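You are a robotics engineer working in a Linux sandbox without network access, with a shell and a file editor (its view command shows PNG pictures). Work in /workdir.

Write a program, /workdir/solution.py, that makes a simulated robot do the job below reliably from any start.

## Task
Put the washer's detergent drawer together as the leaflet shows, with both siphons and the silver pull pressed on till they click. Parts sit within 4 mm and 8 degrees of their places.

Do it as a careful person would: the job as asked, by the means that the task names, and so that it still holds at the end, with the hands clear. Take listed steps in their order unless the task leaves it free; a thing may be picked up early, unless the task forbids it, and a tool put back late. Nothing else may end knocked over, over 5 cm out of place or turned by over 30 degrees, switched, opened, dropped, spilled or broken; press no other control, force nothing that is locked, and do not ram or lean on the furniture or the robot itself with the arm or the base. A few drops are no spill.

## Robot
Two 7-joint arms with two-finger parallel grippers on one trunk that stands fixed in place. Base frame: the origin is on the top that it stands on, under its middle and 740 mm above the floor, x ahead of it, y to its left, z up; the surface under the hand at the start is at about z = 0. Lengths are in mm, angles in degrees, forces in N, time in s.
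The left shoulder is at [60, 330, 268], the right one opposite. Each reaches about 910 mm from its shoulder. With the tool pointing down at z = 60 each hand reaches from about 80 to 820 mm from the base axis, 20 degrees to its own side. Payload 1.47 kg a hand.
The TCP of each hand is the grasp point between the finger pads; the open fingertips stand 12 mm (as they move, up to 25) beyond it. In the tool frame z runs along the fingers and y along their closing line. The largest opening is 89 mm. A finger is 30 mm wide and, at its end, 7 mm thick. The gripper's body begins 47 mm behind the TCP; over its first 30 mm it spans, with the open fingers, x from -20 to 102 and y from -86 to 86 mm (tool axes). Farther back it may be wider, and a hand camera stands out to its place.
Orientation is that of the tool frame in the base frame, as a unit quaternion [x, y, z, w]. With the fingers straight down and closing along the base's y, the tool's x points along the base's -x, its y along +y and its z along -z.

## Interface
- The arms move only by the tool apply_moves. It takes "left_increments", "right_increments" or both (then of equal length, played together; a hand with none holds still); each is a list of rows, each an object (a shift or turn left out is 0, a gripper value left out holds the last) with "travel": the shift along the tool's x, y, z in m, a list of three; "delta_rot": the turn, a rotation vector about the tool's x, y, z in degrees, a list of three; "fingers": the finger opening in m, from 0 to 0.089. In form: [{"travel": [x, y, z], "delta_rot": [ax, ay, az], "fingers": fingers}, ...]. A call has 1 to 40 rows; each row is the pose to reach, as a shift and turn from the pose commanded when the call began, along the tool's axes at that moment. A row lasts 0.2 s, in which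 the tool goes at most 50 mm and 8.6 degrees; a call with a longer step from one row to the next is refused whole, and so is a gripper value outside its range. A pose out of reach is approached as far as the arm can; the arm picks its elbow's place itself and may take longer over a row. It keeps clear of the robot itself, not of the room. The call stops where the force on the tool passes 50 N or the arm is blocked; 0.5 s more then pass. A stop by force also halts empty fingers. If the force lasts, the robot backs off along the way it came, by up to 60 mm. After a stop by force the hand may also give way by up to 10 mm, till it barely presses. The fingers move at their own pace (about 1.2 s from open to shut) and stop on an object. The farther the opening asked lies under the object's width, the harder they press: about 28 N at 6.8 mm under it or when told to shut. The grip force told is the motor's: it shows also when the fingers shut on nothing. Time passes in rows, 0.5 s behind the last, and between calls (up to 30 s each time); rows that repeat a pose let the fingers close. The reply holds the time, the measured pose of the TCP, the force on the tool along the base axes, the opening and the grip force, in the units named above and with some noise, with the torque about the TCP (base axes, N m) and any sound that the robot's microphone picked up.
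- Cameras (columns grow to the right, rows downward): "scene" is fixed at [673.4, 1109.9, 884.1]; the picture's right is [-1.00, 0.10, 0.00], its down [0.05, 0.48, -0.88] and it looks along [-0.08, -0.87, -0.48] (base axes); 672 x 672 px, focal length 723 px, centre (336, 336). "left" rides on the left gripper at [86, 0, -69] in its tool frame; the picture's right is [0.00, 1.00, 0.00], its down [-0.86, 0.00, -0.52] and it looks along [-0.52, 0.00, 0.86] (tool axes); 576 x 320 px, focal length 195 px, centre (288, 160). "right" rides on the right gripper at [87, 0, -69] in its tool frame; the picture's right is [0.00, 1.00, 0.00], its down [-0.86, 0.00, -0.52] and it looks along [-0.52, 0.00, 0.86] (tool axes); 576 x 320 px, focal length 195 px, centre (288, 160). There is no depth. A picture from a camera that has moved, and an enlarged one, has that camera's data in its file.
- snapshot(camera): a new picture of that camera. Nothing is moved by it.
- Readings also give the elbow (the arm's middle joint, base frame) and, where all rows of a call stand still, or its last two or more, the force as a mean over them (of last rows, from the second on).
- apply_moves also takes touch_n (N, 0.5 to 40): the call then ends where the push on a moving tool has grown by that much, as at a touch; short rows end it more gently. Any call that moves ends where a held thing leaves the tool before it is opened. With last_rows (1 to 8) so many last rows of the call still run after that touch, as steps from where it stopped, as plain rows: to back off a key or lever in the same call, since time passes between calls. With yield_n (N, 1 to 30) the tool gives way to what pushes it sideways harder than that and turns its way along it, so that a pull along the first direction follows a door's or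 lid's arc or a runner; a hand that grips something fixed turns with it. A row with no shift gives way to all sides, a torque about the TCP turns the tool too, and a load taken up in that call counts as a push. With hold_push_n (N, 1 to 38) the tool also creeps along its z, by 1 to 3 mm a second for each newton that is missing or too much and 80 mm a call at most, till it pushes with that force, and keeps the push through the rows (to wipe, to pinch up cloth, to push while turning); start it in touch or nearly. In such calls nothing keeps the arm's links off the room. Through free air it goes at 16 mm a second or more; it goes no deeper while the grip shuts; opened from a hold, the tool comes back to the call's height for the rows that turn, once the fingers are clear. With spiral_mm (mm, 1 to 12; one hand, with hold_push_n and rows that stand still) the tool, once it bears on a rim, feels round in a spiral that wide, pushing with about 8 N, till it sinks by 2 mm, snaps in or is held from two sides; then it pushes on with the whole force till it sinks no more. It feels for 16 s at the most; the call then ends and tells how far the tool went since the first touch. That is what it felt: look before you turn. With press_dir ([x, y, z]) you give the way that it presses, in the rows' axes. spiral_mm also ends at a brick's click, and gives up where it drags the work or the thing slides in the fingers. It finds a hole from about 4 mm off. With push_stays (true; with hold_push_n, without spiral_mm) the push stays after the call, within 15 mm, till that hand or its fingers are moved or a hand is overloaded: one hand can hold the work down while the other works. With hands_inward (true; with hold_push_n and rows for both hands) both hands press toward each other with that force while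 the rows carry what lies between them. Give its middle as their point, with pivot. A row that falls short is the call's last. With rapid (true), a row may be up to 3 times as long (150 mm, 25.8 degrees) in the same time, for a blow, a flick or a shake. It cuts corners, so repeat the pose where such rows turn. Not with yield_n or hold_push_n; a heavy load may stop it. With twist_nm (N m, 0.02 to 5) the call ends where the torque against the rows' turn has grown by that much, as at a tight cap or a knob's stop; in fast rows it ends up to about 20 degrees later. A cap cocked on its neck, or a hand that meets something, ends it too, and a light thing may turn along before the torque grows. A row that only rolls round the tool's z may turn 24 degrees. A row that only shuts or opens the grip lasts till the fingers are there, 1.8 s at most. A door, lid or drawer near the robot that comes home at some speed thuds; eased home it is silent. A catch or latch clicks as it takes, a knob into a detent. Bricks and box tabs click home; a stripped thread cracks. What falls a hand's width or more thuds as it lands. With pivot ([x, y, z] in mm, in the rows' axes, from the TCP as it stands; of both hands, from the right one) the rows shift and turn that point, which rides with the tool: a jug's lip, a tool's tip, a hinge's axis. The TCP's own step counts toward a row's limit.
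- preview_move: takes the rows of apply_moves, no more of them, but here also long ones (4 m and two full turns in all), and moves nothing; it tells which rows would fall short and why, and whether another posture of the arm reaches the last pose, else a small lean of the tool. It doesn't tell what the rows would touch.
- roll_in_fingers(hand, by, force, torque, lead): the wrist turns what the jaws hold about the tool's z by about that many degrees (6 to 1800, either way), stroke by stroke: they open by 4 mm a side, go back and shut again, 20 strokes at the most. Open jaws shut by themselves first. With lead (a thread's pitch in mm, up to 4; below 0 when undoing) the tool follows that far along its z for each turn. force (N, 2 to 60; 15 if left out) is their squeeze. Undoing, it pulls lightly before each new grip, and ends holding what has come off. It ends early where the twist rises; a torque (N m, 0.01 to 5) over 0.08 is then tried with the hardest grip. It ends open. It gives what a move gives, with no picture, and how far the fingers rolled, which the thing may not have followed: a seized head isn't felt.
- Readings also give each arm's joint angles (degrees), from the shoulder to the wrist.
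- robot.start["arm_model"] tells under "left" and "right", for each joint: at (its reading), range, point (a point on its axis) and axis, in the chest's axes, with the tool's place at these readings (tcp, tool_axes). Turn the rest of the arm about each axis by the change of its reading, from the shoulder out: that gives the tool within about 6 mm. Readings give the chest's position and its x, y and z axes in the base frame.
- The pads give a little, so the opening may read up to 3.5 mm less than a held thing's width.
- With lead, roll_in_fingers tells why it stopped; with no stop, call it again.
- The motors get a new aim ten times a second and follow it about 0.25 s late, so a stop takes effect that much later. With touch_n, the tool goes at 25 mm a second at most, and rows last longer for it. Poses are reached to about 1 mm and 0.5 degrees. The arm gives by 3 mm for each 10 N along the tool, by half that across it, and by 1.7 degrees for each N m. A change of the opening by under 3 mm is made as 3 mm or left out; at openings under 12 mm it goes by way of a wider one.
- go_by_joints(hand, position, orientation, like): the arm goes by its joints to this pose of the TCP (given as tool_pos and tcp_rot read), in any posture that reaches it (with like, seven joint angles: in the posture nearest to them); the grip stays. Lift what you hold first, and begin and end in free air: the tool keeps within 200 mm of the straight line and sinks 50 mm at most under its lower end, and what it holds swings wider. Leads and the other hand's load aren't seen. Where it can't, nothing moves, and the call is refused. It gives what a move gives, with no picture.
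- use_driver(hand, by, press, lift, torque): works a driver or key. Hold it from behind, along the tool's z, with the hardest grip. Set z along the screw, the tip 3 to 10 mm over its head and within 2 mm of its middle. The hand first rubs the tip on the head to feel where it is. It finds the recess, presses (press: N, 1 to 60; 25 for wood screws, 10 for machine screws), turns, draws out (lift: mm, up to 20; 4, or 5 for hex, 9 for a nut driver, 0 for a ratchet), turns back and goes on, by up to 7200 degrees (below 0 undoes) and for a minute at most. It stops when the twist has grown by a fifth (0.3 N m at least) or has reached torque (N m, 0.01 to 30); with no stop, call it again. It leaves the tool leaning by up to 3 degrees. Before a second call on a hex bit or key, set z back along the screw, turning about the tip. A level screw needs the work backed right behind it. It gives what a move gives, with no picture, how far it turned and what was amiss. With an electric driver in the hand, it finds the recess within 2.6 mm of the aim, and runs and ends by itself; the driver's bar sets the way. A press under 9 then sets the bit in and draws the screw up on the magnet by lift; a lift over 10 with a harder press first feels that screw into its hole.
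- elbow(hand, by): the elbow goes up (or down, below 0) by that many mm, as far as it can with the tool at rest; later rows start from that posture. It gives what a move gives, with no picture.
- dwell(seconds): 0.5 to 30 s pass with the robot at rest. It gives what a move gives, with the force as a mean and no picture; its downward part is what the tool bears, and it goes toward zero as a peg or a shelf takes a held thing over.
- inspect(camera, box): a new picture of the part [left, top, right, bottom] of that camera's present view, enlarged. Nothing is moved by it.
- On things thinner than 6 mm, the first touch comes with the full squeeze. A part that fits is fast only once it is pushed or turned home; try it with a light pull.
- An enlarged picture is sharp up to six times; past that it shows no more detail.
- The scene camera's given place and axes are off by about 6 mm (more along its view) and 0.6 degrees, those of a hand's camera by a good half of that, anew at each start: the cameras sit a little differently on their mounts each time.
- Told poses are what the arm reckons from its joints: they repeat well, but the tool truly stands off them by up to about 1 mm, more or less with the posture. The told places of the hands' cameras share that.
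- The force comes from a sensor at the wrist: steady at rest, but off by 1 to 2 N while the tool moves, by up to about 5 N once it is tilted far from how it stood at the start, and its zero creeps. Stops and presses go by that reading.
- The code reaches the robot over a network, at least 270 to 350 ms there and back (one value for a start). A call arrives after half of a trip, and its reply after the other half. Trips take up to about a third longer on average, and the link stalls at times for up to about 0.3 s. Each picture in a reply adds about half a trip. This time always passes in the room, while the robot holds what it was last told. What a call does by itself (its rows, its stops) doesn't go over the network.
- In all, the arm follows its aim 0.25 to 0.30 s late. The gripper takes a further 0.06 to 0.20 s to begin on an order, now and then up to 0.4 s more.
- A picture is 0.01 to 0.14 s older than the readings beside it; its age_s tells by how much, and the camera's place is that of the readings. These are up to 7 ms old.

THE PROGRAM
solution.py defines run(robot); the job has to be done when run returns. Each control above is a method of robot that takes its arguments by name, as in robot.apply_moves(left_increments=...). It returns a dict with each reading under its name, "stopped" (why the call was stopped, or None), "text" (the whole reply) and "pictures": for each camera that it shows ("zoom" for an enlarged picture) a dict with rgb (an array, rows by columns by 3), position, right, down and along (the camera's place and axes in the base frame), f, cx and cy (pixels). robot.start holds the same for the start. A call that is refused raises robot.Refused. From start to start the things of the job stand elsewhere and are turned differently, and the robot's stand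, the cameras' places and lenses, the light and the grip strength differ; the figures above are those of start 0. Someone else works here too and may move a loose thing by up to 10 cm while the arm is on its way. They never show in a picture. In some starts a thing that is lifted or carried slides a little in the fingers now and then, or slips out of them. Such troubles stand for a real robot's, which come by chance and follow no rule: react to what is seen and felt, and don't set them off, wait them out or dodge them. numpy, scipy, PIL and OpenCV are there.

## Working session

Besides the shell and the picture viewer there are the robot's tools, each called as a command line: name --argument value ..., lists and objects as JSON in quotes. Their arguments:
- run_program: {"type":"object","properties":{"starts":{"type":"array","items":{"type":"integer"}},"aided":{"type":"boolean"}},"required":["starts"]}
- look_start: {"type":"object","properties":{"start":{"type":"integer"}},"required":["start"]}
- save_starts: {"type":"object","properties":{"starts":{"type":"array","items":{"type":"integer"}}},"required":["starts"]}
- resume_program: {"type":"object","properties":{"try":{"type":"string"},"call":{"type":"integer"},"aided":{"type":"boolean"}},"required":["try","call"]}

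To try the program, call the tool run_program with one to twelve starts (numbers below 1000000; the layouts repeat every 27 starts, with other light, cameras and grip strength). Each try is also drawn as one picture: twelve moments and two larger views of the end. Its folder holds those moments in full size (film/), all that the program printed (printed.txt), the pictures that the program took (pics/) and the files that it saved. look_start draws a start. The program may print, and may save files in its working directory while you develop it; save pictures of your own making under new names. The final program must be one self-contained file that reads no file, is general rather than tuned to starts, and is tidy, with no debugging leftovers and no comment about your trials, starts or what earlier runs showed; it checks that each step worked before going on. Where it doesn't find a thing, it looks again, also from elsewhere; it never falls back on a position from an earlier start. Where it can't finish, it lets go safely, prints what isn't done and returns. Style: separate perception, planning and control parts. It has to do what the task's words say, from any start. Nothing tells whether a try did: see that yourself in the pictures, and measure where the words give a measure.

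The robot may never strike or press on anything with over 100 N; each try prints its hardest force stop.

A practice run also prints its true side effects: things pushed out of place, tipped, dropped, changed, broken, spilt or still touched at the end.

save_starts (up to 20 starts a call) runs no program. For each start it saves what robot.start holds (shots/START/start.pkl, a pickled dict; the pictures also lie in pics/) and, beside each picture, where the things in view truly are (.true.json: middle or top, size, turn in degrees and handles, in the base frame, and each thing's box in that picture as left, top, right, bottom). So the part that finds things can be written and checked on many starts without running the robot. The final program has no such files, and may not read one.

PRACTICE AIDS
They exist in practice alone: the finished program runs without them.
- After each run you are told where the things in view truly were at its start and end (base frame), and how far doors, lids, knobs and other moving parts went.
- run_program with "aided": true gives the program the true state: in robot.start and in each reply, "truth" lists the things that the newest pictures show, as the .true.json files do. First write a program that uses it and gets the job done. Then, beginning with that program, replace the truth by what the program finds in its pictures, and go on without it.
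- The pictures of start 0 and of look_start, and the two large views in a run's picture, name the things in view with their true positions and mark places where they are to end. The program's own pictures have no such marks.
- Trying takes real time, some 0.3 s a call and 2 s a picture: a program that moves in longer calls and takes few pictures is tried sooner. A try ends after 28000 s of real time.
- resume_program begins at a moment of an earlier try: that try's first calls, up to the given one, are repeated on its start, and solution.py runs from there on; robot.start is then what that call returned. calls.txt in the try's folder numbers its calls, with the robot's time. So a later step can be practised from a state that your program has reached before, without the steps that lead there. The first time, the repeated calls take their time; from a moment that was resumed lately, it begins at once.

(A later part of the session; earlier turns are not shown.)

```bash
cd /workdir && cat src/hand.py src/look.py
```

```text
# ======================================================================================================================
# Control
# ======================================================================================================================
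class Setback(Exception):
    """A step didn't work out."""


class Hand:
    """One arm with its gripper and camera."""

    def __init__(self, robot, name):
        self.robot, self.name = robot, name
        self.arm = Arm(robot.start["arm_model"][name], np.array(robot.start["chest position"]))
        self.mount, self.white = np.eye(4), np.float32([0.02, -0.07])
        self.other = self.part = self.grip = None
        self.snaps = 0
        self._note(robot.start)
        self.home = self.joints
        self.lens = View(robot.start["pictures"][name], self)

    def _note(self, reply):
        self.tool = pose(reply[f"{self.name}_tool_pos"], Rotation.from_quat(reply[f"{self.name}_tcp_rot"]).as_matrix())
        self.joints = np.array(reply[f"{self.name}_joint angles"])
        self.width = reply[f"{self.name}_width"]
        self.force = np.array(reply[f"{self.name}_wrist_force"])
        self.snaps += any(sound in str(reply.get("heard")) for sound in ("snap", "click"))
        if self.part:
            self.part.pose = self.tool @ inverse(self.grip.hold)
        return reply

    def bear(self, part, grip):
        """Notes what the fingers hold, and how."""
        self.part, self.grip = part, grip
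        part.held, part.pose = True, self.tool @ inverse(grip.hold)

    def forget_load(self):
        if self.part:
            self.part.held, self.part, self.grip = False, None, None

    def pinches(self, width):
        """Whether the shut fingers stand as far apart as something of this width keeps them."""
        return max(width - 4.5, 1.2) < self.width < width + 1.5

    def skin(self, opening=None):
        """Points on the hand and its load, in the tool frame; of empty fingers also at another opening."""
        if self.part:
            return loaded_skin(self.part, self.grip)
        return np.vstack([hand_skin(round(width)) for width in {self.width, opening or self.width}])

    def picture(self, target=None, radius=None):
        """A picture of all that the camera sees, or one enlarged to a radius around a target."""
        lens = self.lens
        if target is not None:
            target = apply(lens.tool @ inverse(self.tool), target)
            half = np.clip(radius / lens.grain(target) / lens.size[1], 1 / 12, 1 / 2) * lens.size
            middle = np.clip(lens.project(target), half, lens.size - half)
        if target is None or half[1] > 0.45 * lens.size[1]:
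            reply = self.robot.snapshot(camera=self.name)
        else:
            reply = self.robot.inspect(camera=self.name, box=np.r_[middle - half, middle + half].round().astype(int).tolist())
        return View(next(iter(reply["pictures"].values())), self)

    def run(self, twists, opening=None, **options):
        """Plays rows, each a shift and turn from the present pose, along the base's axes."""
        rows = []
        for twist in twists:
            travel, spin = np.reshape(twist, (2, 3)) @ self.tool[:3, :3]
            rows.append({"travel": (travel / 1000).tolist(), "delta_rot": spin.tolist()})
            if opening is not None:
                rows[-1]["fingers"] = float(np.clip(opening, 0, FULL_OPENING)) / 1000
        return self._note(self.robot.apply_moves(**{f"{self.name}_increments": rows}, **options))

    def slide(self, goal, step=20.0, **options):
        """Goes to a pose in a straight line, by rows of about this length; tells why it was stopped, if it was."""
        twist = twist_between(self.tool, goal)
        count = int(np.clip(np.ceil(max(np.linalg.norm(twist[:3]) / step, np.linalg.norm(twist[3:]) / 5)), 1, 40))
        return self.run([twist * (k + 1) / count for k in range(count)], **options)["stopped"]

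    def rise(self, by, step=15.0, **options):
        return self.slide(shifted(self.tool, by * Z), step, **options)

    def settle(self, goal, spots, tolerance):
        """Comes down on a pose till the spots that ride with the tool are right; tiny moves alone would stick."""
        for _ in range(6):
            miss = apply(goal, spots) - apply(self.tool, spots)
            if np.abs(miss * (1, 1, 0.3)).max() < tolerance:
                break
            twist = twist_between(self.tool, goal)
            if np.linalg.norm(twist[:3]) > 25 or np.linalg.norm(twist[3:]) > 6:
                reason = self.slide(shifted(goal, 8 * Z), 5, touch_n=6)
            else:
                reason = self.run([twist + np.r_[0, 0, height, 0, 0, 0] for height in (8, 8, 5, 2, 0)], touch_n=10)["stopped"]
            if reason:
                raise Setback(f"the approach was {reason}")
        log("settled", _, np.abs(miss).max(axis=0))  # dev

    def set_fingers(self, opening):
        self.run([np.zeros(6)] * 2, opening)

    def swing(self, posture, splits=3):
        """Goes to a posture by the joints; a leg of the way that is refused is made in halves."""
        for stop in self.arm.stops(self.joints, posture):
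            tool = self.arm.forward(stop)[0]
            try:
                reply = self.robot.go_by_joints(hand=self.name, position=tool[:3, 3].tolist(), like=stop.tolist(),
                                                orientation=Rotation.from_matrix(tool[:3, :3]).as_quat().tolist())
            except self.robot.Refused as refusal:
                log("refused", refusal, self.joints, stop)  # dev
                if not splits:
                    raise Setback("the arm finds no way there") from refusal
                self.swing((self.joints + stop) / 2, splits - 1)
                self.swing(stop, splits - 1)
                continue
            if self._note(reply)["stopped"]:
                raise Setback(f"the swing was {reply['stopped']}")
            if np.abs(self.joints - stop).max() > 15: log("off posture", self.joints, stop)  # dev


class Arms:
    """Moves the hands through free air, one at a time."""

    def __init__(self, robot, scene):
        self.scene = scene
        self.hands = left, right = Hand(robot, "left"), Hand(robot, "right")
        left.other, right.other = right, left

    def loaded(self):
        return next((hand for hand in self.hands if hand.part), None)

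    def nearest(self, point):
        return min(self.hands, key=lambda hand: np.linalg.norm(hand.arm.shoulder - point))

    def reach(self, hand, parked=True):
        """Where a hand can go once the other is parked, or with the other where it is now."""
        return Reach(hand, Terrain(self.scene.known()), hand.other.home if parked else hand.other.joints)

    def reaches(self, first, part):
        """Where either hand can go for a part."""
        terrain = Terrain(self.scene.known(part))
        return [Reach(hand, terrain, hand.other.home) for hand in (first, first.other)]

    def clear_the_way(self):
        """Lifts both hands over everything and takes them to their sides, from where they overlook the table."""
        for hand in self.hands:
            hand.rise(max(0, 350 - hand.tool[2, 3]), 40, opening=NARROW)
        for hand in self.hands:
            self.choose_home(hand)
        for hand in self.hands:
            hand.swing(hand.home)

    def choose_home(self, hand):
        """Finds where to park a hand: as far out as its shoulder is free to turn."""
        reach, side, options = self.reach(hand), np.sign(hand.arm.shoulder[1]), []
        for y in range(480, 200, -40):
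            tool = pose((320, side * y, 360), tool_down(-side * 115))
            posture, cost = reach.posture(tool)
            if posture is not None:
                options.append((cost - y / 120 + 20 * (not reach.route(tool, posture, hand.skin())), posture))
        hand.home = min(options, key=lambda option: option[0], default=(0, hand.home))[1]

    def park(self, hand):
        if np.abs(hand.joints - hand.home).max() > 15:
            reach = self.reach(hand, parked=False)
            if not reach.route(hand.arm.forward(hand.home)[0], hand.home, hand.skin()):
                self.choose_home(hand)
            self._travel(reach, hand.arm.forward(hand.home)[0], hand.home, hand.skin())

    def go_over(self, reach, tool, posture, opening=None):
        """Takes a hand over the things to a pose, or to above it; empty fingers take on the opening there."""
        hand = reach.hand
        self.park(hand.other)
        self._travel(reach, tool, posture, hand.skin(opening))
        if opening is not None and not hand.part and abs(opening - hand.width) > 2:
            hand.set_fingers(opening)
        if hand.tool[2, 3] > tool[2, 3] + 110:
            hand.slide(shifted(tool, 90 * Z))

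    def go(self, reach, tool, posture, opening=None):
        self.go_over(reach, tool, posture, opening)
        if reach.hand.tool[2, 3] > tool[2, 3] + 3 and reach.hand.slide(tool, 5, touch_n=6):
            raise Setback("something is in the way")

    def go_beside(self, hand, berth):
        """Takes an empty hand to a berth in the air beside the other, which stays where it is."""
        self._travel(self.reach(hand, parked=False), berth.tool, berth.posture, hand.skin(berth.opening))
        if reason := hand.slide(berth.tool, 5, opening=berth.opening, touch_n=8):
            raise Setback(f"the approach was {reason}")

    @staticmethod
    def _travel(reach, tool, posture, skin):
        hand = reach.hand
        for _ in range(4):
            route = reach.route(tool, posture, skin)
            if route and route[0][2, 3] < hand.tool[2, 3] + 3:
                for stop in route[1]:
                    hand.swing(stop)
                return
            if reason := hand.slide(shifted(route[0], Z) if route else shifted(hand.tool, 40 * Z), 20):
                raise Setback(f"the lift was {reason}")
        raise Setback("the arm finds no way there")


class Lookout:
    """Takes the cameras where they show the things, and keeps the scene up to date."""

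    def __init__(self, arms, scene):
        self.arms, self.scene = arms, scene

    def overview(self, aside=0):
        """Pictures of the whole table from high above."""
        views = []
        for hand, side in zip(self.arms.hands, (1, -1)):
            reach = self.arms.reach(hand)
            for x, y, z, pitch in ((430, 150, 480, -12), (620, 130, 450, -15), (630, 380, 440, -30)):
                tool = pose((x - aside, side * (y + aside), z), tool_down(180, pitch) @ CAMERA[:3, :3]) @ inverse(CAMERA)
                if self._go_to_any(reach, [(tool, reach.posture(tool)[0])]):
                    views.append(hand.picture())
        return views

    def _go_to_any(self, reach, stations):
        """Takes the hand to the first of the stations that it gets to."""
        for tool, posture in itertools.islice(stations, 3):
            if posture is not None and reach.route(tool, posture, reach.hand.skin(NARROW)):
                self.arms.go(reach, tool, posture, NARROW)
                return True
        return False

    def circle(self, hand, thing, distance, count, variety=-0.1):
        """Takes a hand round a thing, and yields at each place from which its camera shows it."""
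        reach, others, earlier = self.arms.reach(hand), self.scene.known(thing), []
        top = apply(thing.pose, thing.shape.skin)
        top = top[top[:, 2] >= np.median(top[:, 2])][::max(1, len(top) // 60)]

        def hiding(eye):
            hidden = [t.shape.pierced(apply(inverse(t.pose), eye), apply(inverse(t.pose), top + 2 * Z)) for t in others]
            return np.any(hidden, axis=0).mean() > 0.35

        for _ in range(count):
            if self._go_to_any(reach, plan_view(reach, thing.middle, distance, earlier, hand.skin(NARROW), hiding, variety)):
                earlier.append(hand.tool @ CAMERA)
                yield

    def around(self, thing, distance, count=3):
        """Wide pictures of a thing from several sides."""
        hand = self.arms.nearest(thing.middle)
        return [hand.picture() for _ in self.circle(hand, thing, distance, count)]

    def find(self, thing, views, centre=TABLE_MIDDLE, radius=550, enough=0.3):
        """Searches pictures for a thing and notes it if they bear it out well enough."""
        floors = (4, 40) if isinstance(thing, Part) and radius < 200 else (4,) if isinstance(thing, Part) else (0,)
        hints = [] if thing.pose is None else [thing.pose]
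        at, share = search(thing, views, centre, radius, self.scene.known(thing), floors, hints) if views else (None, 0)
        log("find", thing.name, radius, share, [round(r[0], 2) for r in DEBUG[:4]], truth(thing, at))  # dev
        if share > enough:
            self.scene.put(thing, at)
        return share

    def calibrate(self, hand):
        """Learns from the shell how the hand's camera sits and what white looks like in it."""
        shell = self.scene.shell
        for distance in (260, 290, 240):
            wide, close = [], []
            for _ in self.circle(hand, shell, distance, 4, 0.3):
                wide.append(hand.picture())
                if np.linalg.norm(wide[-1].camera[:3, 3] - shell.middle) > 300:
                    close.append(hand.picture(shell.middle, shell.shape.radius))
            at = fit(shell.shape, shell.pose, wide + close, FLAT, (6, 6, 4, 4, 2.5, 2.5, 1.5, 1, 0.7, 0.5, 0.4), hands=[hand])
            shares = [support(shell.shape, at, [view])[0] for view in wide]
            log("calibrate", hand.name, shares, twist_between(np.eye(4), hand.mount), truth(shell, at))  # dev
            if len(wide) > 2 and min(shares) > 0.32 and np.mean(shares) > 0.4:
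                self.scene.put(shell, at)
                whites = [view.chroma()[view.silhouette(shell.shape.solids, at, 0) & view.clear] for view in wide]
                hand.white = np.median(np.vstack(whites), axis=0)
                return wide
            hand.mount = np.eye(4)
            self.find(shell, self.around(shell, 330, 2), shell.middle, 200)
        raise Setback(f"the {hand.name} camera doesn't show the shell well")

    def survey(self):
        """Finds everything on the table."""
        scene, overview = self.scene, []
        for aside in (0, 70):
            overview += self.overview(aside)
            shares = {thing: self.find(thing, overview, enough=0.15) for thing in (*scene.boards, scene.shell, scene.leaflet)}
            if min(shares.values()) > 0.3:
                break
        for thing in shares:
            if thing.pose is None:
                raise Setback(f"the {thing.name} isn't to be seen")
        for hand in self.arms.hands:
            self.arms.choose_home(hand)
        views = []
        for hand in reversed(self.arms.hands):
            views += self.calibrate(hand)
            for board in scene.boards:
                if hand is self.arms.nearest(board.middle):
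                    views += self.around(board, 270)
        self._tell_boards_apart(views)
        self.find(scene.leaflet, overview, scene.leaflet.middle, 30)
        self.recheck(views, (*scene.boards, scene.leaflet))
        plainest_first = sorted(scene.parts, key=lambda part: (part.colour in COLOURLESS, part.colour != "white"))
        doubtful = [part for part in plainest_first
                    if self.find(part, views, part.board.middle, 240) < 0.5 and self.find(part, views, *self.workplace()) < 0.55]
        for part in doubtful:
            self.locate(part)

    def workplace(self):
        """The places around which a part is most likely to lie, and how far around them."""
        return [thing.middle for thing in (*self.scene.boards, self.scene.shell)], 280

    def _tell_boards_apart(self, views):
        boards, others = self.scene.boards, self.scene.known(*self.scene.boards)
        places = [board.middle for board in boards]
        ways = [[search(board, views, place, 40, others, (0,)) for board, place in zip(boards, order)]
                for order in (places, places[::-1])]
        log("boards", [[share for _, share in way] for way in ways])  # dev
        for board, (at, _) in zip(boards, max(ways, key=lambda way: sum(share for _, share in way))):
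            board.pose = at

    def locate(self, thing, looker=None):
        """Looks closely at a thing; where it isn't, looks around that place and then farther and farther."""
        scene, loose, last, wide = self.scene, isinstance(thing, Part), thing.pose, []
        for attempt in range(4):
            if attempt == 1 and wide:
                self.find(thing, wide + self.around(thing, 280, 2), thing.middle, 170)
            elif attempt or last is None:
                views = [view for place in (*scene.boards, scene.shell) for view in self.around(place, 220 + 40 * attempt)]
                if loose and attempt < 3:
                    self.find(thing, views, *self.workplace())
                else:
                    self.find(thing, views + (self.overview() if attempt > 2 else []))
            if thing.pose is not None:
                hand = looker if looker and not attempt else self.arms.nearest(thing.middle)
                if self.examine(hand, thing, attempt):
                    return [hand.picture(), hand.other.picture()]
                scene.put(thing, last)
                wide = [hand.picture()]
        raise Setback(f"the {thing.name} isn't to be seen")

    def examine(self, hand, thing, failures):
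        """Whether enlarged pictures from several sides show a thing near where it is thought to be."""
        stations = self.circle(hand, thing, max(190, 2.2 * thing.shape.radius), 6)
        close = [hand.picture(thing.middle, thing.shape.radius + 24) for _ in itertools.islice(stations, 3)]
        if not isinstance(thing, Part):
            return self.find(thing, close, thing.middle, 130) > 0.42
        if self.find(thing, close, thing.middle, 38) < (0.6 if failures == 0 or thing.colour == "dark" else 0.52):
            return False
        while thing.mark and (thing.tried or thing.mark == "hooks" or thing.pose[2, 2] < 0.9):
            thing.pose, sure = right_way_round(thing, thing.pose, close, self.scene.known(thing))
            more = [] if sure else [hand.picture(thing.middle, thing.shape.radius + 8) for _ in itertools.islice(stations, 1)]
            if not more:
                break
            close += more
        return True

    def recheck(self, views, things):
        """Follows those of the things that the pictures no longer show in their places."""
        for thing in things:
            share, count = support(thing.shape, thing.pose, views, self.scene.known(thing), 1.5)
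            log("recheck" if count <= 40 or share >= 0.33 else "MOVED", thing.name, share, count, truth(thing, thing.pose))  # dev
            if count > 40 and share < 0.33:
                if isinstance(thing, Part):
                    self.find(thing, views, thing.middle, 130, 0.55)
                else:
                    self.locate(thing)

    def glance(self, hand, part, play):
        """A part's pose as one picture from where the hand is corrects it, or None if it isn't there."""
        at, share = refit(part.shape, part.pose, hand.picture(part.middle, part.shape.radius + 10), play, self.scene.known(part))
        log("glance", part.name, share, twist_between(part.pose, at), truth(part, at))  # dev
        return at if share > 0.42 else None

    def confirm(self, hand, part):
        """Makes sure that a part still lies under the hand that has come for it, unless it is hidden from there."""
        view, others = hand.picture(part.middle, part.shape.radius + 8), self.scene.known(part)
        log("in view", support(part.shape, part.pose, [view], others)[1])  # dev
        if support(part.shape, part.pose, [view], others)[1] > 15:
            at, share = refit(part.shape, part.pose, view, (1.2, 1.2, 0.7, 0.7, 0.7, 1), others)
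            log("confirm", part.name, share, twist_between(part.pose, at), truth(part, at))  # dev
            if share < 0.42:
                raise Setback("it is no longer there")
            part.pose = at

    def offered(self, taker, part):
        """The pose of the part that the other hand holds out."""
        view = taker.picture(part.middle, part.shape.radius + 8)
        at, share = fit_offered(part, view, taker.other.tool, self.scene.known())
        log("offered", part.name, share, twist_between(part.pose, at), truth(part, at))  # dev
        if share < 0.42:
            raise Setback("the other hand doesn't see it")
        return at

    def follow(self, hand, base, target):
        """Corrects the pose of the shell, and of a base that is fitted to it, by one picture; tells if they are there."""
        scene, shell, view = self.scene, self.scene.shell, hand.picture(target, 105)
        at, share = refit(shell.shape, shell.pose, view, (3, 3, 0.4, 0.1, 0.1, 0.7), scene.known(shell), reach=6)
        log("follow shell", share, twist_between(shell.pose, at), truth(shell, at))  # dev
        if share > 0.35 and base is not shell:
            scene.put(shell, at)
            at, share = fit_hung(base, view, scene.known(base))
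            log("follow", base.name, share, twist_between(base.pose, at), truth(base, at))  # dev
        if share > 0.35:
            scene.put(base, at)
        return share > 0.35

    def held(self, hand):
        """Where the tool is in the frame of the part that it holds."""
        part, grip = hand.part, hand.grip
        hold, share = fit_held(part, hand.picture(part.middle, part.shape.radius + 4), grip.hold, self.scene.known())
        log("held", share, hand.width, twist_between(inverse(grip.hold) @ pose(part.shape.middle), inverse(hold) @ pose(part.shape.middle)), truth(part, hand.tool @ inverse(hold)))  # dev
        if not hand.pinches(grip.width):
            raise Setback("it is no longer in the fingers")
        distance, by = gap(hold, grip.hold)
        if share > 0.3 and (distance > 2 or by > 4):
            hand.bear(part, replace(grip, hold=hold))
        return hold if share > 0.3 else grip.hold
```

```bash
cd /workdir && cat src/job.py dev_tail.py
```

```text
class Job:
    """Fits the parts one after the other."""

    def __init__(self, robot):
        self.scene = Scene()
        self.arms = Arms(robot, self.scene)
        self.lookout = Lookout(self.arms, self.scene)

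    def prepare(self):
        self.arms.clear_the_way()
        self.lookout.survey()

    def fit_part(self, part):
        """Looks how things stand with a part and does what that calls for, till it is fitted."""
        setbacks = collections.Counter()
        for _ in range(20):
            if part.fitted or 6 in setbacks.values():
                break
            try:
                if hand := self.arms.loaded():
                    self.carry_on(hand)
                else:
                    self.step(part)
            except Setback as setback:
                print(f"The {part.name}: {setback}.")
                setbacks[str(setback)] += 1
                self.back_off()
        if not part.fitted:
            raise Setback(f"the {part.name} won't go in")

    def step(self, part):
        scene, lookout = self.scene, self.lookout
        views = lookout.locate(part)
        lookout.recheck(views, [thing for thing in scene.known(part) if not getattr(thing, "fitted", False)])
        hand = views[0].hand
        if np.linalg.norm(part.middle - apply(part.base.pose, part.seat)) < 120 and part.misfit()[2] < 25:
            lookout.locate(scene.shell, hand)
        if part.seated() and part.clicked == part.clicks:
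            part.fitted = True
        elif part.engaged() and not part.stuck:
            self.press(part, hand)
        elif transfer := plan_transfer(self.arms.reaches(hand, part), part):
            log("plan", describe(transfer))  # dev
            self.take(part, transfer)
            if transfer.leaving:
                self.deliver(transfer.reach, transfer.leaving)
            elif not self.hand_over(transfer.reach.hand):
                self.set_down(transfer.reach.hand)
        else:
            self.drag(part, hand)

    def carry_on(self, hand):
        """Brings what a hand holds to its seat, by way of the other hand if need be; failing that, sets it down."""
        part, mishaps = hand.part, hand.grip.mishaps
        if mishaps:
            for thing in dict.fromkeys((self.scene.shell, part.base)):
                self.lookout.locate(thing)
            self.lookout.held(hand)
        reach = self.arms.reach(hand)
        if mishaps < 3 and lean(hand.grip, np.eye(4)) < 70 and (berth := plan_seating(reach, part, hand.grip)):
            self.deliver(reach, berth)
        elif mishaps >= 3 or not self.hand_over(hand):
            self.set_down(hand)

    def back_off(self):
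        """Lifts the hands out from among the things; fingers that hold nothing are opened a little first."""
        for hand in self.arms.hands:
            if hand.part and not hand.pinches(hand.grip.width):
                hand.forget_load()
            if hand.part:
                hand.grip.mishaps += 1
            lowest = apply(hand.tool, hand.skin())[:, 2].min()
            if lowest < TRAVEL_HEIGHT:
                hand.rise(TRAVEL_HEIGHT + 5 - lowest, 8)

    def take(self, part, transfer):
        """Closes the fingers on a part and lifts it."""
        reach, grip, berth = transfer.reach, transfer.grip, transfer.taking
        hand, closing, tip = reach.hand, berth.tool[:3, 1], [fingertip(grip.width) * Z]
        rise = apply(part.pose, part.shape.skin)[:, 2].max() + 10 - apply(berth.tool, hand_skin(berth.opening, True))[:, 2].min()
        above = rise * unit(Z - closing[2] * closing)
        self.arms.go(reach, shifted(berth.tool, above), berth.posture, berth.opening)
        self.lookout.confirm(hand, part)
        goal = part.pose @ grip.skew @ grip.hold
        part.tried.append(goal)
        hand.settle(shifted(goal, above), tip, 0.8)
        hand.slide(goal, 3, touch_n=5)
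        log("down", twist_between(hand.tool, goal))  # dev
        if gap(hand.tool, goal)[0] > 2.5:
            raise Setback("the fingers met something")
        if grip.skims:
            hand.run([np.zeros(6)] * 2, grip.opening(3))
            hand.rise(-10, 0.6, touch_n=3.5)
            log("skim", twist_between(hand.tool, goal), hand.force)  # dev
        slack = apply(inverse(goal), hand.tool[:3, 3]) * (1, 0, 1)
        hand.set_fingers(0)
        log("shut", hand.width, hand.force)  # dev
        if not hand.pinches(grip.width):
            hand.set_fingers(berth.opening)
            raise Setback("the fingers missed it")
        hand.bear(part, replace(grip, hold=grip.hold @ pose(slack)))
        part.clicked = part.stuck = False
        if reason := hand.rise(45, 8):
            raise Setback(f"the lift was {reason}")
        self.lookout.held(hand)

    def hand_over(self, giver):
        """Passes the held part to the other hand in the air; tells whether there is a way to."""
        part, taker = giver.part, giver.other
        reaches = self.arms.reaches(giver, part)
        meeting = plan_handover(*reaches, part, giver.grip)
        if not meeting:
            return False
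        log("meeting", meeting.giving.tool[:3, 3], meeting.giving.tool[:3, 2], meeting.waiting.tool[:3, 2], meeting.grip.width, lean(meeting.grip, np.eye(4)), meeting.cost)  # dev
        self.arms.go(reaches[0], meeting.giving.tool, meeting.giving.posture)
        giver.bear(part, replace(giver.grip, hold=self.lookout.held(giver)))
        self.arms.go_beside(taker, meeting.waiting)
        try:
            self.receive(taker, part, meeting.grip)
        finally:
            empty, berth = (giver, meeting.giving) if taker.part else (taker, meeting.waiting)
            empty.set_fingers(berth.opening)
            empty.slide(empty.tool @ pose(-stand_off(part) * Z), 8)
        self.lookout.held(taker)
        return True

    def receive(self, taker, part, grip):
        """Closes the fingers on a part that the other hand holds out."""
        depth = fingertip(taker.width) - apply(inverse(grip.hold), part.shape.skin)[:, 2].min()
        before = grip.hold @ pose(-(depth + 8) * Z)
        if taker.slide(part.pose @ before, 5, touch_n=8):
            raise Setback("something is in the other hand's way")
        at = self.lookout.offered(taker, part)
        taker.run([twist_between(taker.tool, at @ before)] * 2)
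        taker.slide(at @ grip.hold, 3, touch_n=5)
        log("over", twist_between(taker.tool, at @ grip.hold), taker.force)  # dev
        if gap(taker.tool, at @ grip.hold)[0] > 2.5:
            raise Setback("the other hand's fingers met something")
        slack = apply(inverse(at @ grip.hold), taker.tool[:3, 3]) * (1, 0, 1)
        taker.set_fingers(0)
        log("shut", taker.width, taker.force)  # dev
        if not taker.pinches(grip.width):
            raise Setback("the other hand's fingers missed it")
        taker.other.forget_load()
        taker.bear(part, replace(grip, hold=grip.hold @ pose(slack)))

    def deliver(self, reach, berth):
        hand, part, snaps = reach.hand, reach.hand.part, reach.hand.snaps
        self.insert(reach, berth)
        part.clicked = part.clicks and hand.snaps > snaps
        if part.clicks:
            self.press(part, hand)
        elif not part.mark or len(part.tried) == 1:  # one that may have tumbled is examined anew
            self.check(part, hand)

    def let_go(self, hand, opening):
        hand.forget_load()
        hand.set_fingers(opening)
        hand.rise(45, 8)

    def set_down(self, hand):
        """Lays the held part on a board."""
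        part, reach = hand.part, self.arms.reach(hand)
        berth = plan_setting_down(reach, part, hand.grip, self.scene.boards)
        if not berth:
            raise Setback("there is no place for it")
        goal = berth.goal.pose
        self.arms.go_over(reach, goal @ hand.grip.hold, berth.posture)
        hold = self.lookout.held(hand)
        hand.settle(shifted(goal, 5 * Z) @ hold, apply(inverse(hold), [part.shape.middle]), 1.5)
        hand.slide(shifted(goal, -3 * Z) @ hold, 0.6, touch_n=2.5)
        log("set down", twist_between(hand.tool @ inverse(hold), goal), hand.force)  # dev
        self.let_go(hand, berth.opening)
        part.pose = goal

    def insert(self, reach, berth):
        """Lines a held part up over its seat by sight, lowers it in by touch and lets it go."""
        hand, part, base = reach.hand, reach.hand.part, reach.hand.part.base
        in_base = pose(part.seat, base.pose[:3, :3].T @ berth.goal.pose[:3, :3])
        foot = [(x, y, 0) for x, y in itertools.product(*zip(part.shape.low[:2], part.shape.high[:2]))]
        self.arms.go_over(reach, berth.goal.pose @ hand.grip.hold, berth.posture)
        for look in range(4):
            hold = self.lookout.held(hand)
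            if not self.lookout.follow(hand, base, apply(base.pose, part.seat) + 30 * Z):
                raise Setback(f"the {base.name} has moved")
            seat = base.pose @ in_base
            aim = base.pose @ shifted(in_base, (part.lead_in + 3) * Z + np.multiply(part.stand_off, look == 0)) @ hold
            miss = np.abs(apply(aim @ inverse(hold), foot) - apply(hand.tool @ inverse(hold), foot))[:, :2].max()
            hand.settle(aim, apply(inverse(hold), foot), 0.3 if look else 0.8)
            if look and miss < 1.5:
                break

        def height():
            return (hand.tool @ inverse(hold))[2, 3] - seat[2, 3]

        stopped = hand.rise(-9, 0.8, touch_n=3)
        log("lead", height(), bool(stopped), hand.force, twist_between(hand.tool @ inverse(hold), seat))  # dev
        if not stopped:
            stopped = hand.rise(berth.drop - 1 - height(), 1.2, touch_n=4)
            log("in", height(), bool(stopped), hand.force, twist_between(hand.tool @ inverse(hold), seat))  # dev
        entered = max(berth.drop + 3.5, part.guided)
        if height() > entered and part.clicks and hand.pinches(hand.grip.width):
            reply = hand.run([np.zeros(6)] * 2, hold_push_n=8, spiral_mm=3, press_dir=(-Z @ hand.tool[:3, :3]).tolist())
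            log("SPIRAL", height(), reply["stopped"], twist_between(hand.tool @ inverse(hold), seat))  # dev
        if height() > entered or not hand.pinches(hand.grip.width):
            raise Setback("it doesn't find its way in")
        self.let_go(hand, berth.opening)
        part.pose = shifted(seat, max(height() - 45 - berth.drop, 0) * Z)

    def press(self, part, hand):
        """Presses a part home with the shut fingertips, harder and harder till it clicks."""
        crown = part.crown or (0, 0, part.shape.high[2])
        seat = part.base.pose @ pose(part.seat, part.base.pose[:3, :3].T @ part.pose[:3, :3])
        way = apply(seat, crown) - apply(part.pose, crown)
        for reach in self.arms.reaches(hand, part):
            if berth := plan_poke(reach, apply(part.pose, crown), yaw_of(seat) + np.arange(0, 360, 45), (0 * Z, way[2] * Z)):
                break
        else:
            raise Setback("the fingers can't get at its top")
        hand, tip = reach.hand, [fingertip(0) * Z]
        self.arms.go(reach, shifted(berth.tool, 25 * Z), berth.posture, 0)
        at = self.lookout.glance(hand, part, (1, 1, 3, 1, 1, 1))
        if at is None:
            raise Setback("it isn't in its seat")
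        berth.tool[:3, 3] += apply(at, crown) - apply(part.pose, crown)
        hand.settle(shifted(berth.tool, 10 * Z), tip, 0.8)

        def height():
            return apply(hand.tool, tip)[0, 2] - apply(seat, crown)[2]

        snaps, rest = hand.snaps, hand.force
        hand.rise(-height() - 4, 1.2, touch_n=4)
        log("touch", height(), hand.force)  # dev
        limit = 42 if part.clicks and not part.clicked else 15
        for _ in range(16):
            missing = limit - (hand.force - rest)[2]
            if missing < 3 or hand.snaps > snaps or hand.rise(-min(2.5, missing / 5), 1.0):
                break
            log("press", height(), hand.force)  # dev
        part.clicked = part.clicks and (part.clicked or hand.snaps > snaps or (missing < 3 and height() < 2))
        part.stuck = not part.clicked if part.clicks else height() > 3.5
        hand.run([np.r_[0, 0, up, 0, 0, 0] for up in (4, 8, 14, 25, 40, 55)])
        part.pose = seat
        self.check(part, hand)

    def check(self, part, hand):
        """Notes the part as fitted if the pictures from where the hand is show it in its seat."""
        local = inverse(part.base.pose) @ part.pose
        if self.lookout.follow(hand, part.base, part.middle):
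            part.pose = part.base.pose @ local
            at = self.lookout.glance(hand, part, (0.7, 0.7, 4, 1.5, 1.5, 1))
            if at is not None:
                part.pose = at
                part.fitted = part.seated() and part.clicked == part.clicks
        log("CHECK", part.name, part.fitted, list(part.misfit()))  # dev

    def drag(self, part, hand):
        """Presses lightly on a part that can't be taken hold of, and draws it to where there is more room."""
        for reach in self.arms.reaches(hand, part):
            berth, way = plan_dragging(reach, part)
            if berth:
                hand = reach.hand
                self.arms.go(reach, shifted(berth.tool, 25 * Z), berth.posture, 0)
                self.lookout.confirm(hand, part)
                if not hand.rise(-30, 1.2, touch_n=3):
                    raise Setback("the fingers missed it")
                log("DRAG", way, twist_between(hand.tool, berth.tool), hand.force)  # dev
                hand.slide(shifted(hand.tool, way), 2, hold_push_n=5)
                log("dragged", twist_between(hand.tool, berth.tool), hand.force)  # dev
                hand.rise(50, 8)
                part.pose = shifted(part.pose, way)
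                return
        raise Setback("it can't be taken hold of")

    def inspect(self):
        """Looks at the drawer from several sides; a part that isn't seen in its seat no longer counts as fitted."""
        scene, shell = self.scene, self.scene.shell
        views = self.lookout.around(shell, 210, 4)
        if self.lookout.find(shell, views, shell.middle, 20) < 0.42:
            self.lookout.locate(shell)
            views = self.lookout.around(shell, 210, 4)
        for part in scene.parts:
            others = scene.known(part)
            part.pose = fit(part.shape, part.pose, views, (2, 2, 3, 2, 2, 2), (3, 2, 1.4, 1, 0.7, 0.5), others)
            part.fitted = part.fitted and support(part.shape, part.pose, views, others)[0] > 0.4 and part.seated()
            log("FINAL", part.name, part.fitted, support(part.shape, part.pose, views, others)[0], list(part.misfit()))  # dev

    def withdraw(self):
        """Sets down what is still held and takes the hands clear."""
        for hand in self.arms.hands:
            with contextlib.suppress(Setback):
                if hand.part:
                    self.set_down(hand)
            if hand.part:
                hand.rise(-apply(hand.tool, hand.skin())[:, 2].min(), 4, touch_n=3)
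                self.let_go(hand, hand.width + 10)
            with contextlib.suppress(Setback):
                self.back_off()
                self.arms.park(hand)


def run(robot):
    job = Job(robot)
    parts = job.scene.parts
    try:
        job.prepare()
        for _ in range(3):
            for part in parts:
                job.fit_part(part)
            job.inspect()
            if all(part.fitted for part in parts):
                break
    except (Setback, robot.Refused) as trouble:
        print(f"Stopped: {trouble}.")
    job.withdraw()
    missing = [part.name for part in parts if not part.fitted]
    print(f"Not fitted: {', '.join(missing)}." if missing else "The drawer is put together.")


# ---- development harness (never part of the final program)
import pickle, time, traceback, copy, os
np.set_printoptions(precision=2, suppress=True, linewidth=220)
DEV = dict(calls=0, truth={}, time=0, views=[], t0=time.time())
TN = {'shell': 'detergent drawer shell', 'leaflet': 'detergent drawer leaflet', 'front panel': 'drawer front panel', 'silver pull': 'silver drawer pull'}
def _fmt(a):
    if isinstance(a, (float, np.floating)): return f'{a:.2f}'
    if isinstance(a, list): return '[' + ' '.join(_fmt(x) for x in a) + ']'
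    return ' '.join(str(a).split())
_print = print
def log(*a):
    with open('log.txt', 'a') as f: _print(f"[{DEV['calls']} v{len(DEV['views']) - 1} {DEV['time']:.0f}s]", *map(_fmt, a), file=f)
def print(*a):
    log('PRINT', *a); DEV['prints'] = DEV.get('prints', 0) + 1
    if DROPS and not any(w in str(a[0]) for w in ('LOST', 'TRUE', 'Traceback', 'Stopped', 'together')): return
    _print(f"[{DEV['calls']}]", *[str(x)[:600 if 'Traceback' not in str(x) else 3000][-700:] for x in a])
def verdict():
    T = DEV['truth']; s = T.get('detergent drawer shell')
    if not s: return
    sc = Scene(); R = turn(Z, s['yaw']); sc.shell.pose = pose(s['centre'] - R @ sc.shell.shape.middle, R); out = []
    for p in sc.parts:
        p.pose = p.base.pose @ pose(p.seat); t = T.get(TN.get(p.name, p.name))
        if t:
            d = np.linalg.norm(p.middle - t['centre']); y = abs((t['yaw'] - s['yaw'] + 180 / p.twins) % (360 / p.twins) - 180 / p.twins) * (p.twins < 3)
            out.append((d, max(y, t['tilt']), p.name))
    print('TRUE worst', f"{max(out)[0]:.1f} mm {max(out)[2]}, {max(o[1] for o in out):.0f} deg; off:", [o[2] for o in out if o[0] > 3.5 or o[1] > 7], f'real {time.time() - DEV["t0"]:.0f}s')
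def truth(t, at):
    tr = DEV['truth'].get(TN.get(t.name, t.name))
    if not tr or at is None: return ''
    d = apply(at, t.shape.middle) - tr['centre']
    return f"|T d={np.round(d, 1)} tilt {angle(at[:3, 2], Z):.0f}/{tr['tilt']:.0f} dyaw {(yaw_of(at) - tr['yaw'] + 180 / t.twins) % (360 / t.twins) - 180 / t.twins:.1f}"
def describe(tr):
    g, a, b = tr.grip, tr.taking, tr.leaving
    if not b: return f"{tr.reach.hand.name} PASS cost {tr.cost:.1f} grip {g.cost:.1f} w{g.width:.0f} pick tilt {angle(a.tool[:3, 2], -Z):.0f} open {a.opening} c{a.cost:.1f} skims {g.skims}"
    return (f"{tr.reach.hand.name} to seat cost {tr.cost:.1f} grip {g.cost:.1f} w{g.width:.0f} pick tilt {angle(a.tool[:3, 2], -Z):.0f} camup {a.tool[2, 0] > 0} open {a.opening} c{a.cost:.1f}"
            f" | place tilt {angle(b.tool[:3, 2], -Z):.0f} open {b.opening} drop {b.drop} c{b.cost:.1f}")
class Spy:
    def __init__(s, robot): s._r = robot; s.start = robot.start; s.Refused = robot.Refused; s._see(robot.start)
    def _see(s, r):
        DEV['time'] = r.get('time', DEV['time'])
        for t in r.get('truth') or []: 
            o = DEV['truth'].get(t['name']); DEV['truth'][t['name']] = t
            if o and ('leaflet' in t['name'] or 'board' in t['name'] or 'shell' in t['name']) and np.linalg.norm(np.subtract(o['centre'], t['centre'])) > 3.5: log('SHIFT', t['name'], o['centre'], t['centre'])
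    def __getattr__(s, name):
        def call(**k):
            r = getattr(s._r, name)(**k); s._see(r); DEV['calls'] += 1
            if r.get('stopped') and ('touch_n' not in k or 'changed by as much' not in r['stopped']) and 'spiral_mm' not in k: log('STOPPED', name, r['stopped'])
            tr = DEV['truth'].get('detergent drawer leaflet')
            if tr and 'job' in DEV and 'left_joint angles' in r:
                lf = DEV['job'].scene.leaflet; R = turn(Z, tr['yaw']); inv = inverse(pose(tr['centre'] - R @ lf.shape.middle, R))
                for h in DEV['job'].arms.hands:
                    q = np.array(r[h.name + '_joint angles']); d = lf.shape.distance(apply(inv, h.arm.housing(q))).min()
                    if d < DEV.get('near', 15) - 1: DEV['near'] = d; log('NEAR LEAFLET', name, h.name, d, q)
            for key in r:
                if ('sound' in key or 'heard' in key) and r[key]: log('SOUND', key, r[key])
            return r
        return call
_view_init = View.__init__
def _logged_init(s, picture, hand):
    _view_init(s, picture, hand)
    z = {k: v for k, v in picture.items() if k != 'rgb'}
    z.update(png=cv2.imencode('.png', picture['rgb'])[1], hand=hand.name, tool=hand.tool, width=hand.width, mount=hand.mount, white=hand.white, call=DEV['calls'], truth=dict(DEV['truth']),
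             poses={t.name: t.pose for t in DEV['job'].scene.known() + [p for p in DEV['job'].scene.parts if p.held]} if 'job' in DEV else {})
    s.index = len(DEV['views']); DEV['views'].append(z)
View.__init__ = _logged_init
def checkpoint(job, tag):
    state = dict(calls=DEV['calls'], things={t.name: (t.pose, getattr(t, 'fitted', False)) for t in job.scene.known()}, start=DEV['start'],
                 hands={h.name: (h.mount, h.white, h.home, h.tool, h.joints, h.width) for h in job.arms.hands})
    pickle.dump(state, open(f'state_{DEV["calls"]}.pkl', 'wb')); log('CHECKPOINT', tag, f'real {time.time() - DEV["t0"]:.0f}s')
_job_init, _fit_part, _prepare, _run = Job.__init__, Job.fit_part, Job.prepare, run
def _init(s, robot): _job_init(s, robot); DEV['job'] = s
def _fit(s, part):
    if part.fitted: return
    if STOP_AT and STOP_AT in part.name: raise Setback('dev stop')
    if DROPS and part.name in DEV.setdefault('lost', []): return
    checkpoint(s, part.name)
    try: _fit_part(s, part)
    except Setback:
        if not DROPS: raise
        DEV['lost'].append(part.name); print('LOST', part.name, DEV['truth'].get(TN.get(part.name, part.name), {}).get('centre'))
        if s.arms.loaded(): s.withdraw()
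def _resume(s):
    st = DEV['state']
    for t in (s.scene.leaflet, *s.scene.boards, s.scene.shell, *s.scene.parts):
        if t.name in st['things']: t.pose, t.fitted = st['things'][t.name]; t.clicked = t.fitted and t.clicks
    for h in s.arms.hands: h.mount, h.white, h.home, h.tool, h.joints, h.width = st['hands'][h.name]
    DEV['calls'] = st['calls']
Job.__init__, Job.fit_part = _init, _fit
_swing, _settle = Hand.swing, Hand.settle
def _due(h, *phases):
    if not DROPS or not h.part or h.part.name in DEV.setdefault('dropped', set()) or not any(d in h.part.name for d in DROPS.split(',')): return False
    return DEV.setdefault('phase', {}).setdefault(h.part.name, DEV['rng'].choice(['lift', 'swing', 'swing', 'swing', 'over', 'near'])) in phases
def _drop(h):
    p = h.part; DEV['dropped'].add(p.name); h.set_fingers(h.width + 12); h.rise(20); h.set_fingers(0)
    log('DROP', p.name, DEV['phase'][p.name], apply(inverse(DEV['job'].scene.shell.pose), p.middle)); raise Setback('dev drop')
def _sw(h, posture, splits=3):
    if _due(h, 'lift'): _drop(h)
    if _due(h, 'swing') and DEV['rng'].random() < 0.4: _swing(h, h.joints + DEV['rng'].uniform(0.1, 0.95) * (posture - h.joints)); _drop(h)
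    _swing(h, posture, splits)
def _se(h, *a):
    if _due(h, 'over', 'swing'): _drop(h)
    _settle(h, *a)
    if _due(h, 'near'): _drop(h)
Hand.swing, Hand.settle = _sw, _se
def run(robot):
    DEV['rng'] = np.random.default_rng(int(abs(robot.start['left_tool_pos'][0]) * 10) + SEED)
    spy = Spy(robot)
    if RESUME:
        DEV['state'] = pickle.loads(__import__('base64').b64decode(RESUME)); spy.start = DEV['state']['start']; Job.prepare = _resume
    DEV['start'] = {k: v for k, v in spy.start.items() if k not in ('text', 'truth', 'pictures')}
    DEV['start']['pictures'] = {n: dict(p, rgb=np.zeros(p['rgb'].shape, bool)[..., :1].astype(np.uint8)) for n, p in spy.start['pictures'].items() if n != 'scene'}
    try: _run(spy)
    except Exception: print(traceback.format_exc())
    verdict(); log('END', f'real {time.time() - DEV["t0"]:.0f}s')
    pickle.dump((DEV['views'], DEV['truth']), open('log.pkl', 'wb'))
```

```bash
cd /workdir && cat t58.py && cat t57.py && ls runs | tail -30
```

```text
"""t58.py name rads [half]: searches of sets/fallen.pkl again"""
exec(open('off.py').read())
def build(c):
    V=[]
    for z in c['views']:
        h=FH(z['hand']); h.tool,h.width,h.mount,h.white=z['tool'],z['width'],z['mount'],z['white']; z['rgb']=cv2.imdecode(z['png'],1); v=View(z,h); v.poses=z['poses']; V.append(v)
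    sc=scene_at(V[-1]); p=next(p for p in sc.parts if p.name==c['name']); p.tried=[np.eye(4)]
    return V,sc,p
if __name__=='__main__':
  cases=[c for c in pickle.load(open('sets/fallen.pkl','rb')) if sys.argv[1] in c['name'] and str(c['rad']) in sys.argv[2].split(',')]
  for c in cases[int(sys.argv[3])::2] if len(sys.argv)>3 else cases:
    V,sc,p=build(c); tm=apply(c['true'],p.shape.middle); rad=c['rad']; centre=p.middle if rad<200 else [t.middle for t in (*sc.boards,sc.shell)]
    if rad<200 and np.linalg.norm((tm-p.middle)[:2])>rad: continue
    t0=time.time(); at,sh=search(p,V,centre,rad,sc.known(p),(4,40) if rad<200 else (4,),[p.pose]); t1=time.time()-t0
    pr=Probe(p,V,sc.known(p)); tt=fit(p.shape,c['true'],V,LOOSE,(1,0.7,0.5),sc.known(p)); s,n=support(p.shape,tt,V,sc.known(p))
    err=np.linalg.norm(apply(at,p.shape.middle)-tm); blur=float(np.clip(p.shape.radius/7,4,14))
    print(c['run'],c['name'],rad,c['ids'][0],'OK ' if err<6 else 'BAD',f"share {sh:.2f} rank {DEBUG[0][0]:.2f} tilt {angle(at[:3,2],Z):.0f} probe {pr.scores(at[None],1.5)[0]:.2f}/{pr.scores(at[None],blur)[0]:.2f} | true tilt {angle(tt[:3,2],Z):.0f} z {tm[2]:.0f} share {s:.2f} n {n:.0f} probe {pr.scores(tt[None],1.5)[0]:.2f}/{pr.scores(tt[None],blur)[0]:.2f} rank {(s+pr.scores(tt[None],1.5)[0])*(n+1)**.1:.2f} {t1:.0f}s",flush=True)
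"""collects searches for fallen parts (with the pose that was finally found) into sets/fallen.pkl"""
exec(open('off.py').read())
import re
cases=[]
for r in sorted(glob.glob('runs/01[89]_start*')+glob.glob('runs/02[1-9]_start*')):
    if not os.path.exists(r+'/log.pkl'): continue
    txt=open(r+'/log.txt').read()
    evs=list(re.finditer(r'\[(\d+) v(\d+) \d+s\] PRINT The ([a-z ]+): (the \w+ was .*left the tool|it is no longer in the fingers|dev drop)',txt))
    if not evs: continue
    L,T=pickle.load(open(r+'/log.pkl','rb'))
    for m in evs:
        name=m[3]; rest=txt[m.end():]; plan=re.search(r'v(\d+) \d+s\] (plan|DRAG|CHECK|glance|PRINT The [a-z ]+: it can)',rest)
        if not plan: continue
        good=L[int(plan[1])]; at=good['poses'].get(name); tr=good['truth'].get(TN.get(name,name)); p=next(p for p in Scene().parts if p.name==name)
        if at is None or not tr or np.linalg.norm(apply(at,p.shape.middle)-tr['centre'])>4 or abs(angle(at[:3,2],Z)-tr['tilt'])>8: continue
        last=int(m[2])
        for f in list(re.finditer(r'v(\d+) \d+s\] find '+name+r' (\d+) ([-\d.]+) .*?\|T d=\[(.*?)\]',rest[:plan.start()]))[:4]:
            k,rad=int(f[1]),int(f[2]); ids=list(range(max(last+1,k-2) if rad<200 else last+1,k+1)); last=k
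            if ids and rad<300: cases.append(dict(run=r[5:],name=name,rad=rad,share=float(f[3]),err=np.linalg.norm(np.array(f[4].split(),float)),views=[L[i] for i in ids],ids=ids,true=at))
pickle.dump(cases,open('sets/fallen.pkl','wb'))
tab=collections.defaultdict(list)
for c in cases:
    p=next(p for p in Scene().parts if p.name==c['name']); d=np.linalg.norm((apply(c['views'][-1]['poses'][c['name']],p.shape.middle)-apply(c['true'],p.shape.middle))[:2])
    if d<c['rad'] or c['rad']>200: tab[c['name'],c['rad']].append('+' if c['err']<6 else '-')
for k in sorted(tab): print(k,''.join(tab[k]))
023_start56
023_start74
023_start78
024_start28
024_start30
024_start40
024_start47
024_start51
024_start52
024_start54
024_start74
024_start78
025_start105
025_start110
025_start118
025_start128
025_start40
025_start47
025_start51
025_start87
025_start98
026_start27
026_start29
026_start32
026_start33
026_start36
026_start41
026_start44
026_start46
tmp
```

```bash
cd /workdir && python build.py final && awk 'length > 130' solution.py | wc -l && awk 'length > 120' solution.py | wc -l && python -m pyflakes solution.py; python -c "import pycodestyle" ; cat show.sh seg.sh ed.py
```

```text
2418 lines
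3
41
#!/bin/bash
# show.sh run [grep -v pattern] [width]
grep -vE "${2:-recheck}" runs/$1/log.txt | cut -c1-${3:-230}
#!/bin/bash
# seg.sh run from to name [n]
awk -F'[][ ]' -v a=$2 -v b=$3 '$2>=a && $2<=b' runs/$1/log.txt | grep -E "$4|plan|STOPPED|SHIFT|down|shut|held|skim|lead|\] in |touch|SOUND" | grep -vE "recheck|MOVED" | sed -E 's/ \[[0-9. -]+\] \|T/ |T/; s/ +/ /g' | cut -c1-${6:-150} | head -${5:-30}
def sub(f,a,b,n=1):
    p=f if '.' in f else f'src/{f}.py'
    s=open(p).read(); assert s.count(a)==n,(f,a,s.count(a)); open(p,'w').write(s.replace(a,b))
def between(f,start,end,new):
    p=f if '.' in f else f'src/{f}.py'
    s=open(p).read(); i=s.index(start); j=s.index(end,i) if end else len(s); open(p,'w').write(s[:i]+new+s[j:])
python3.13: No module named pyflakes
Traceback (most recent call last):
  File "<string>", line 1, in <module>
    import pycodestyle
ModuleNotFoundError: No module named 'pycodestyle'
```

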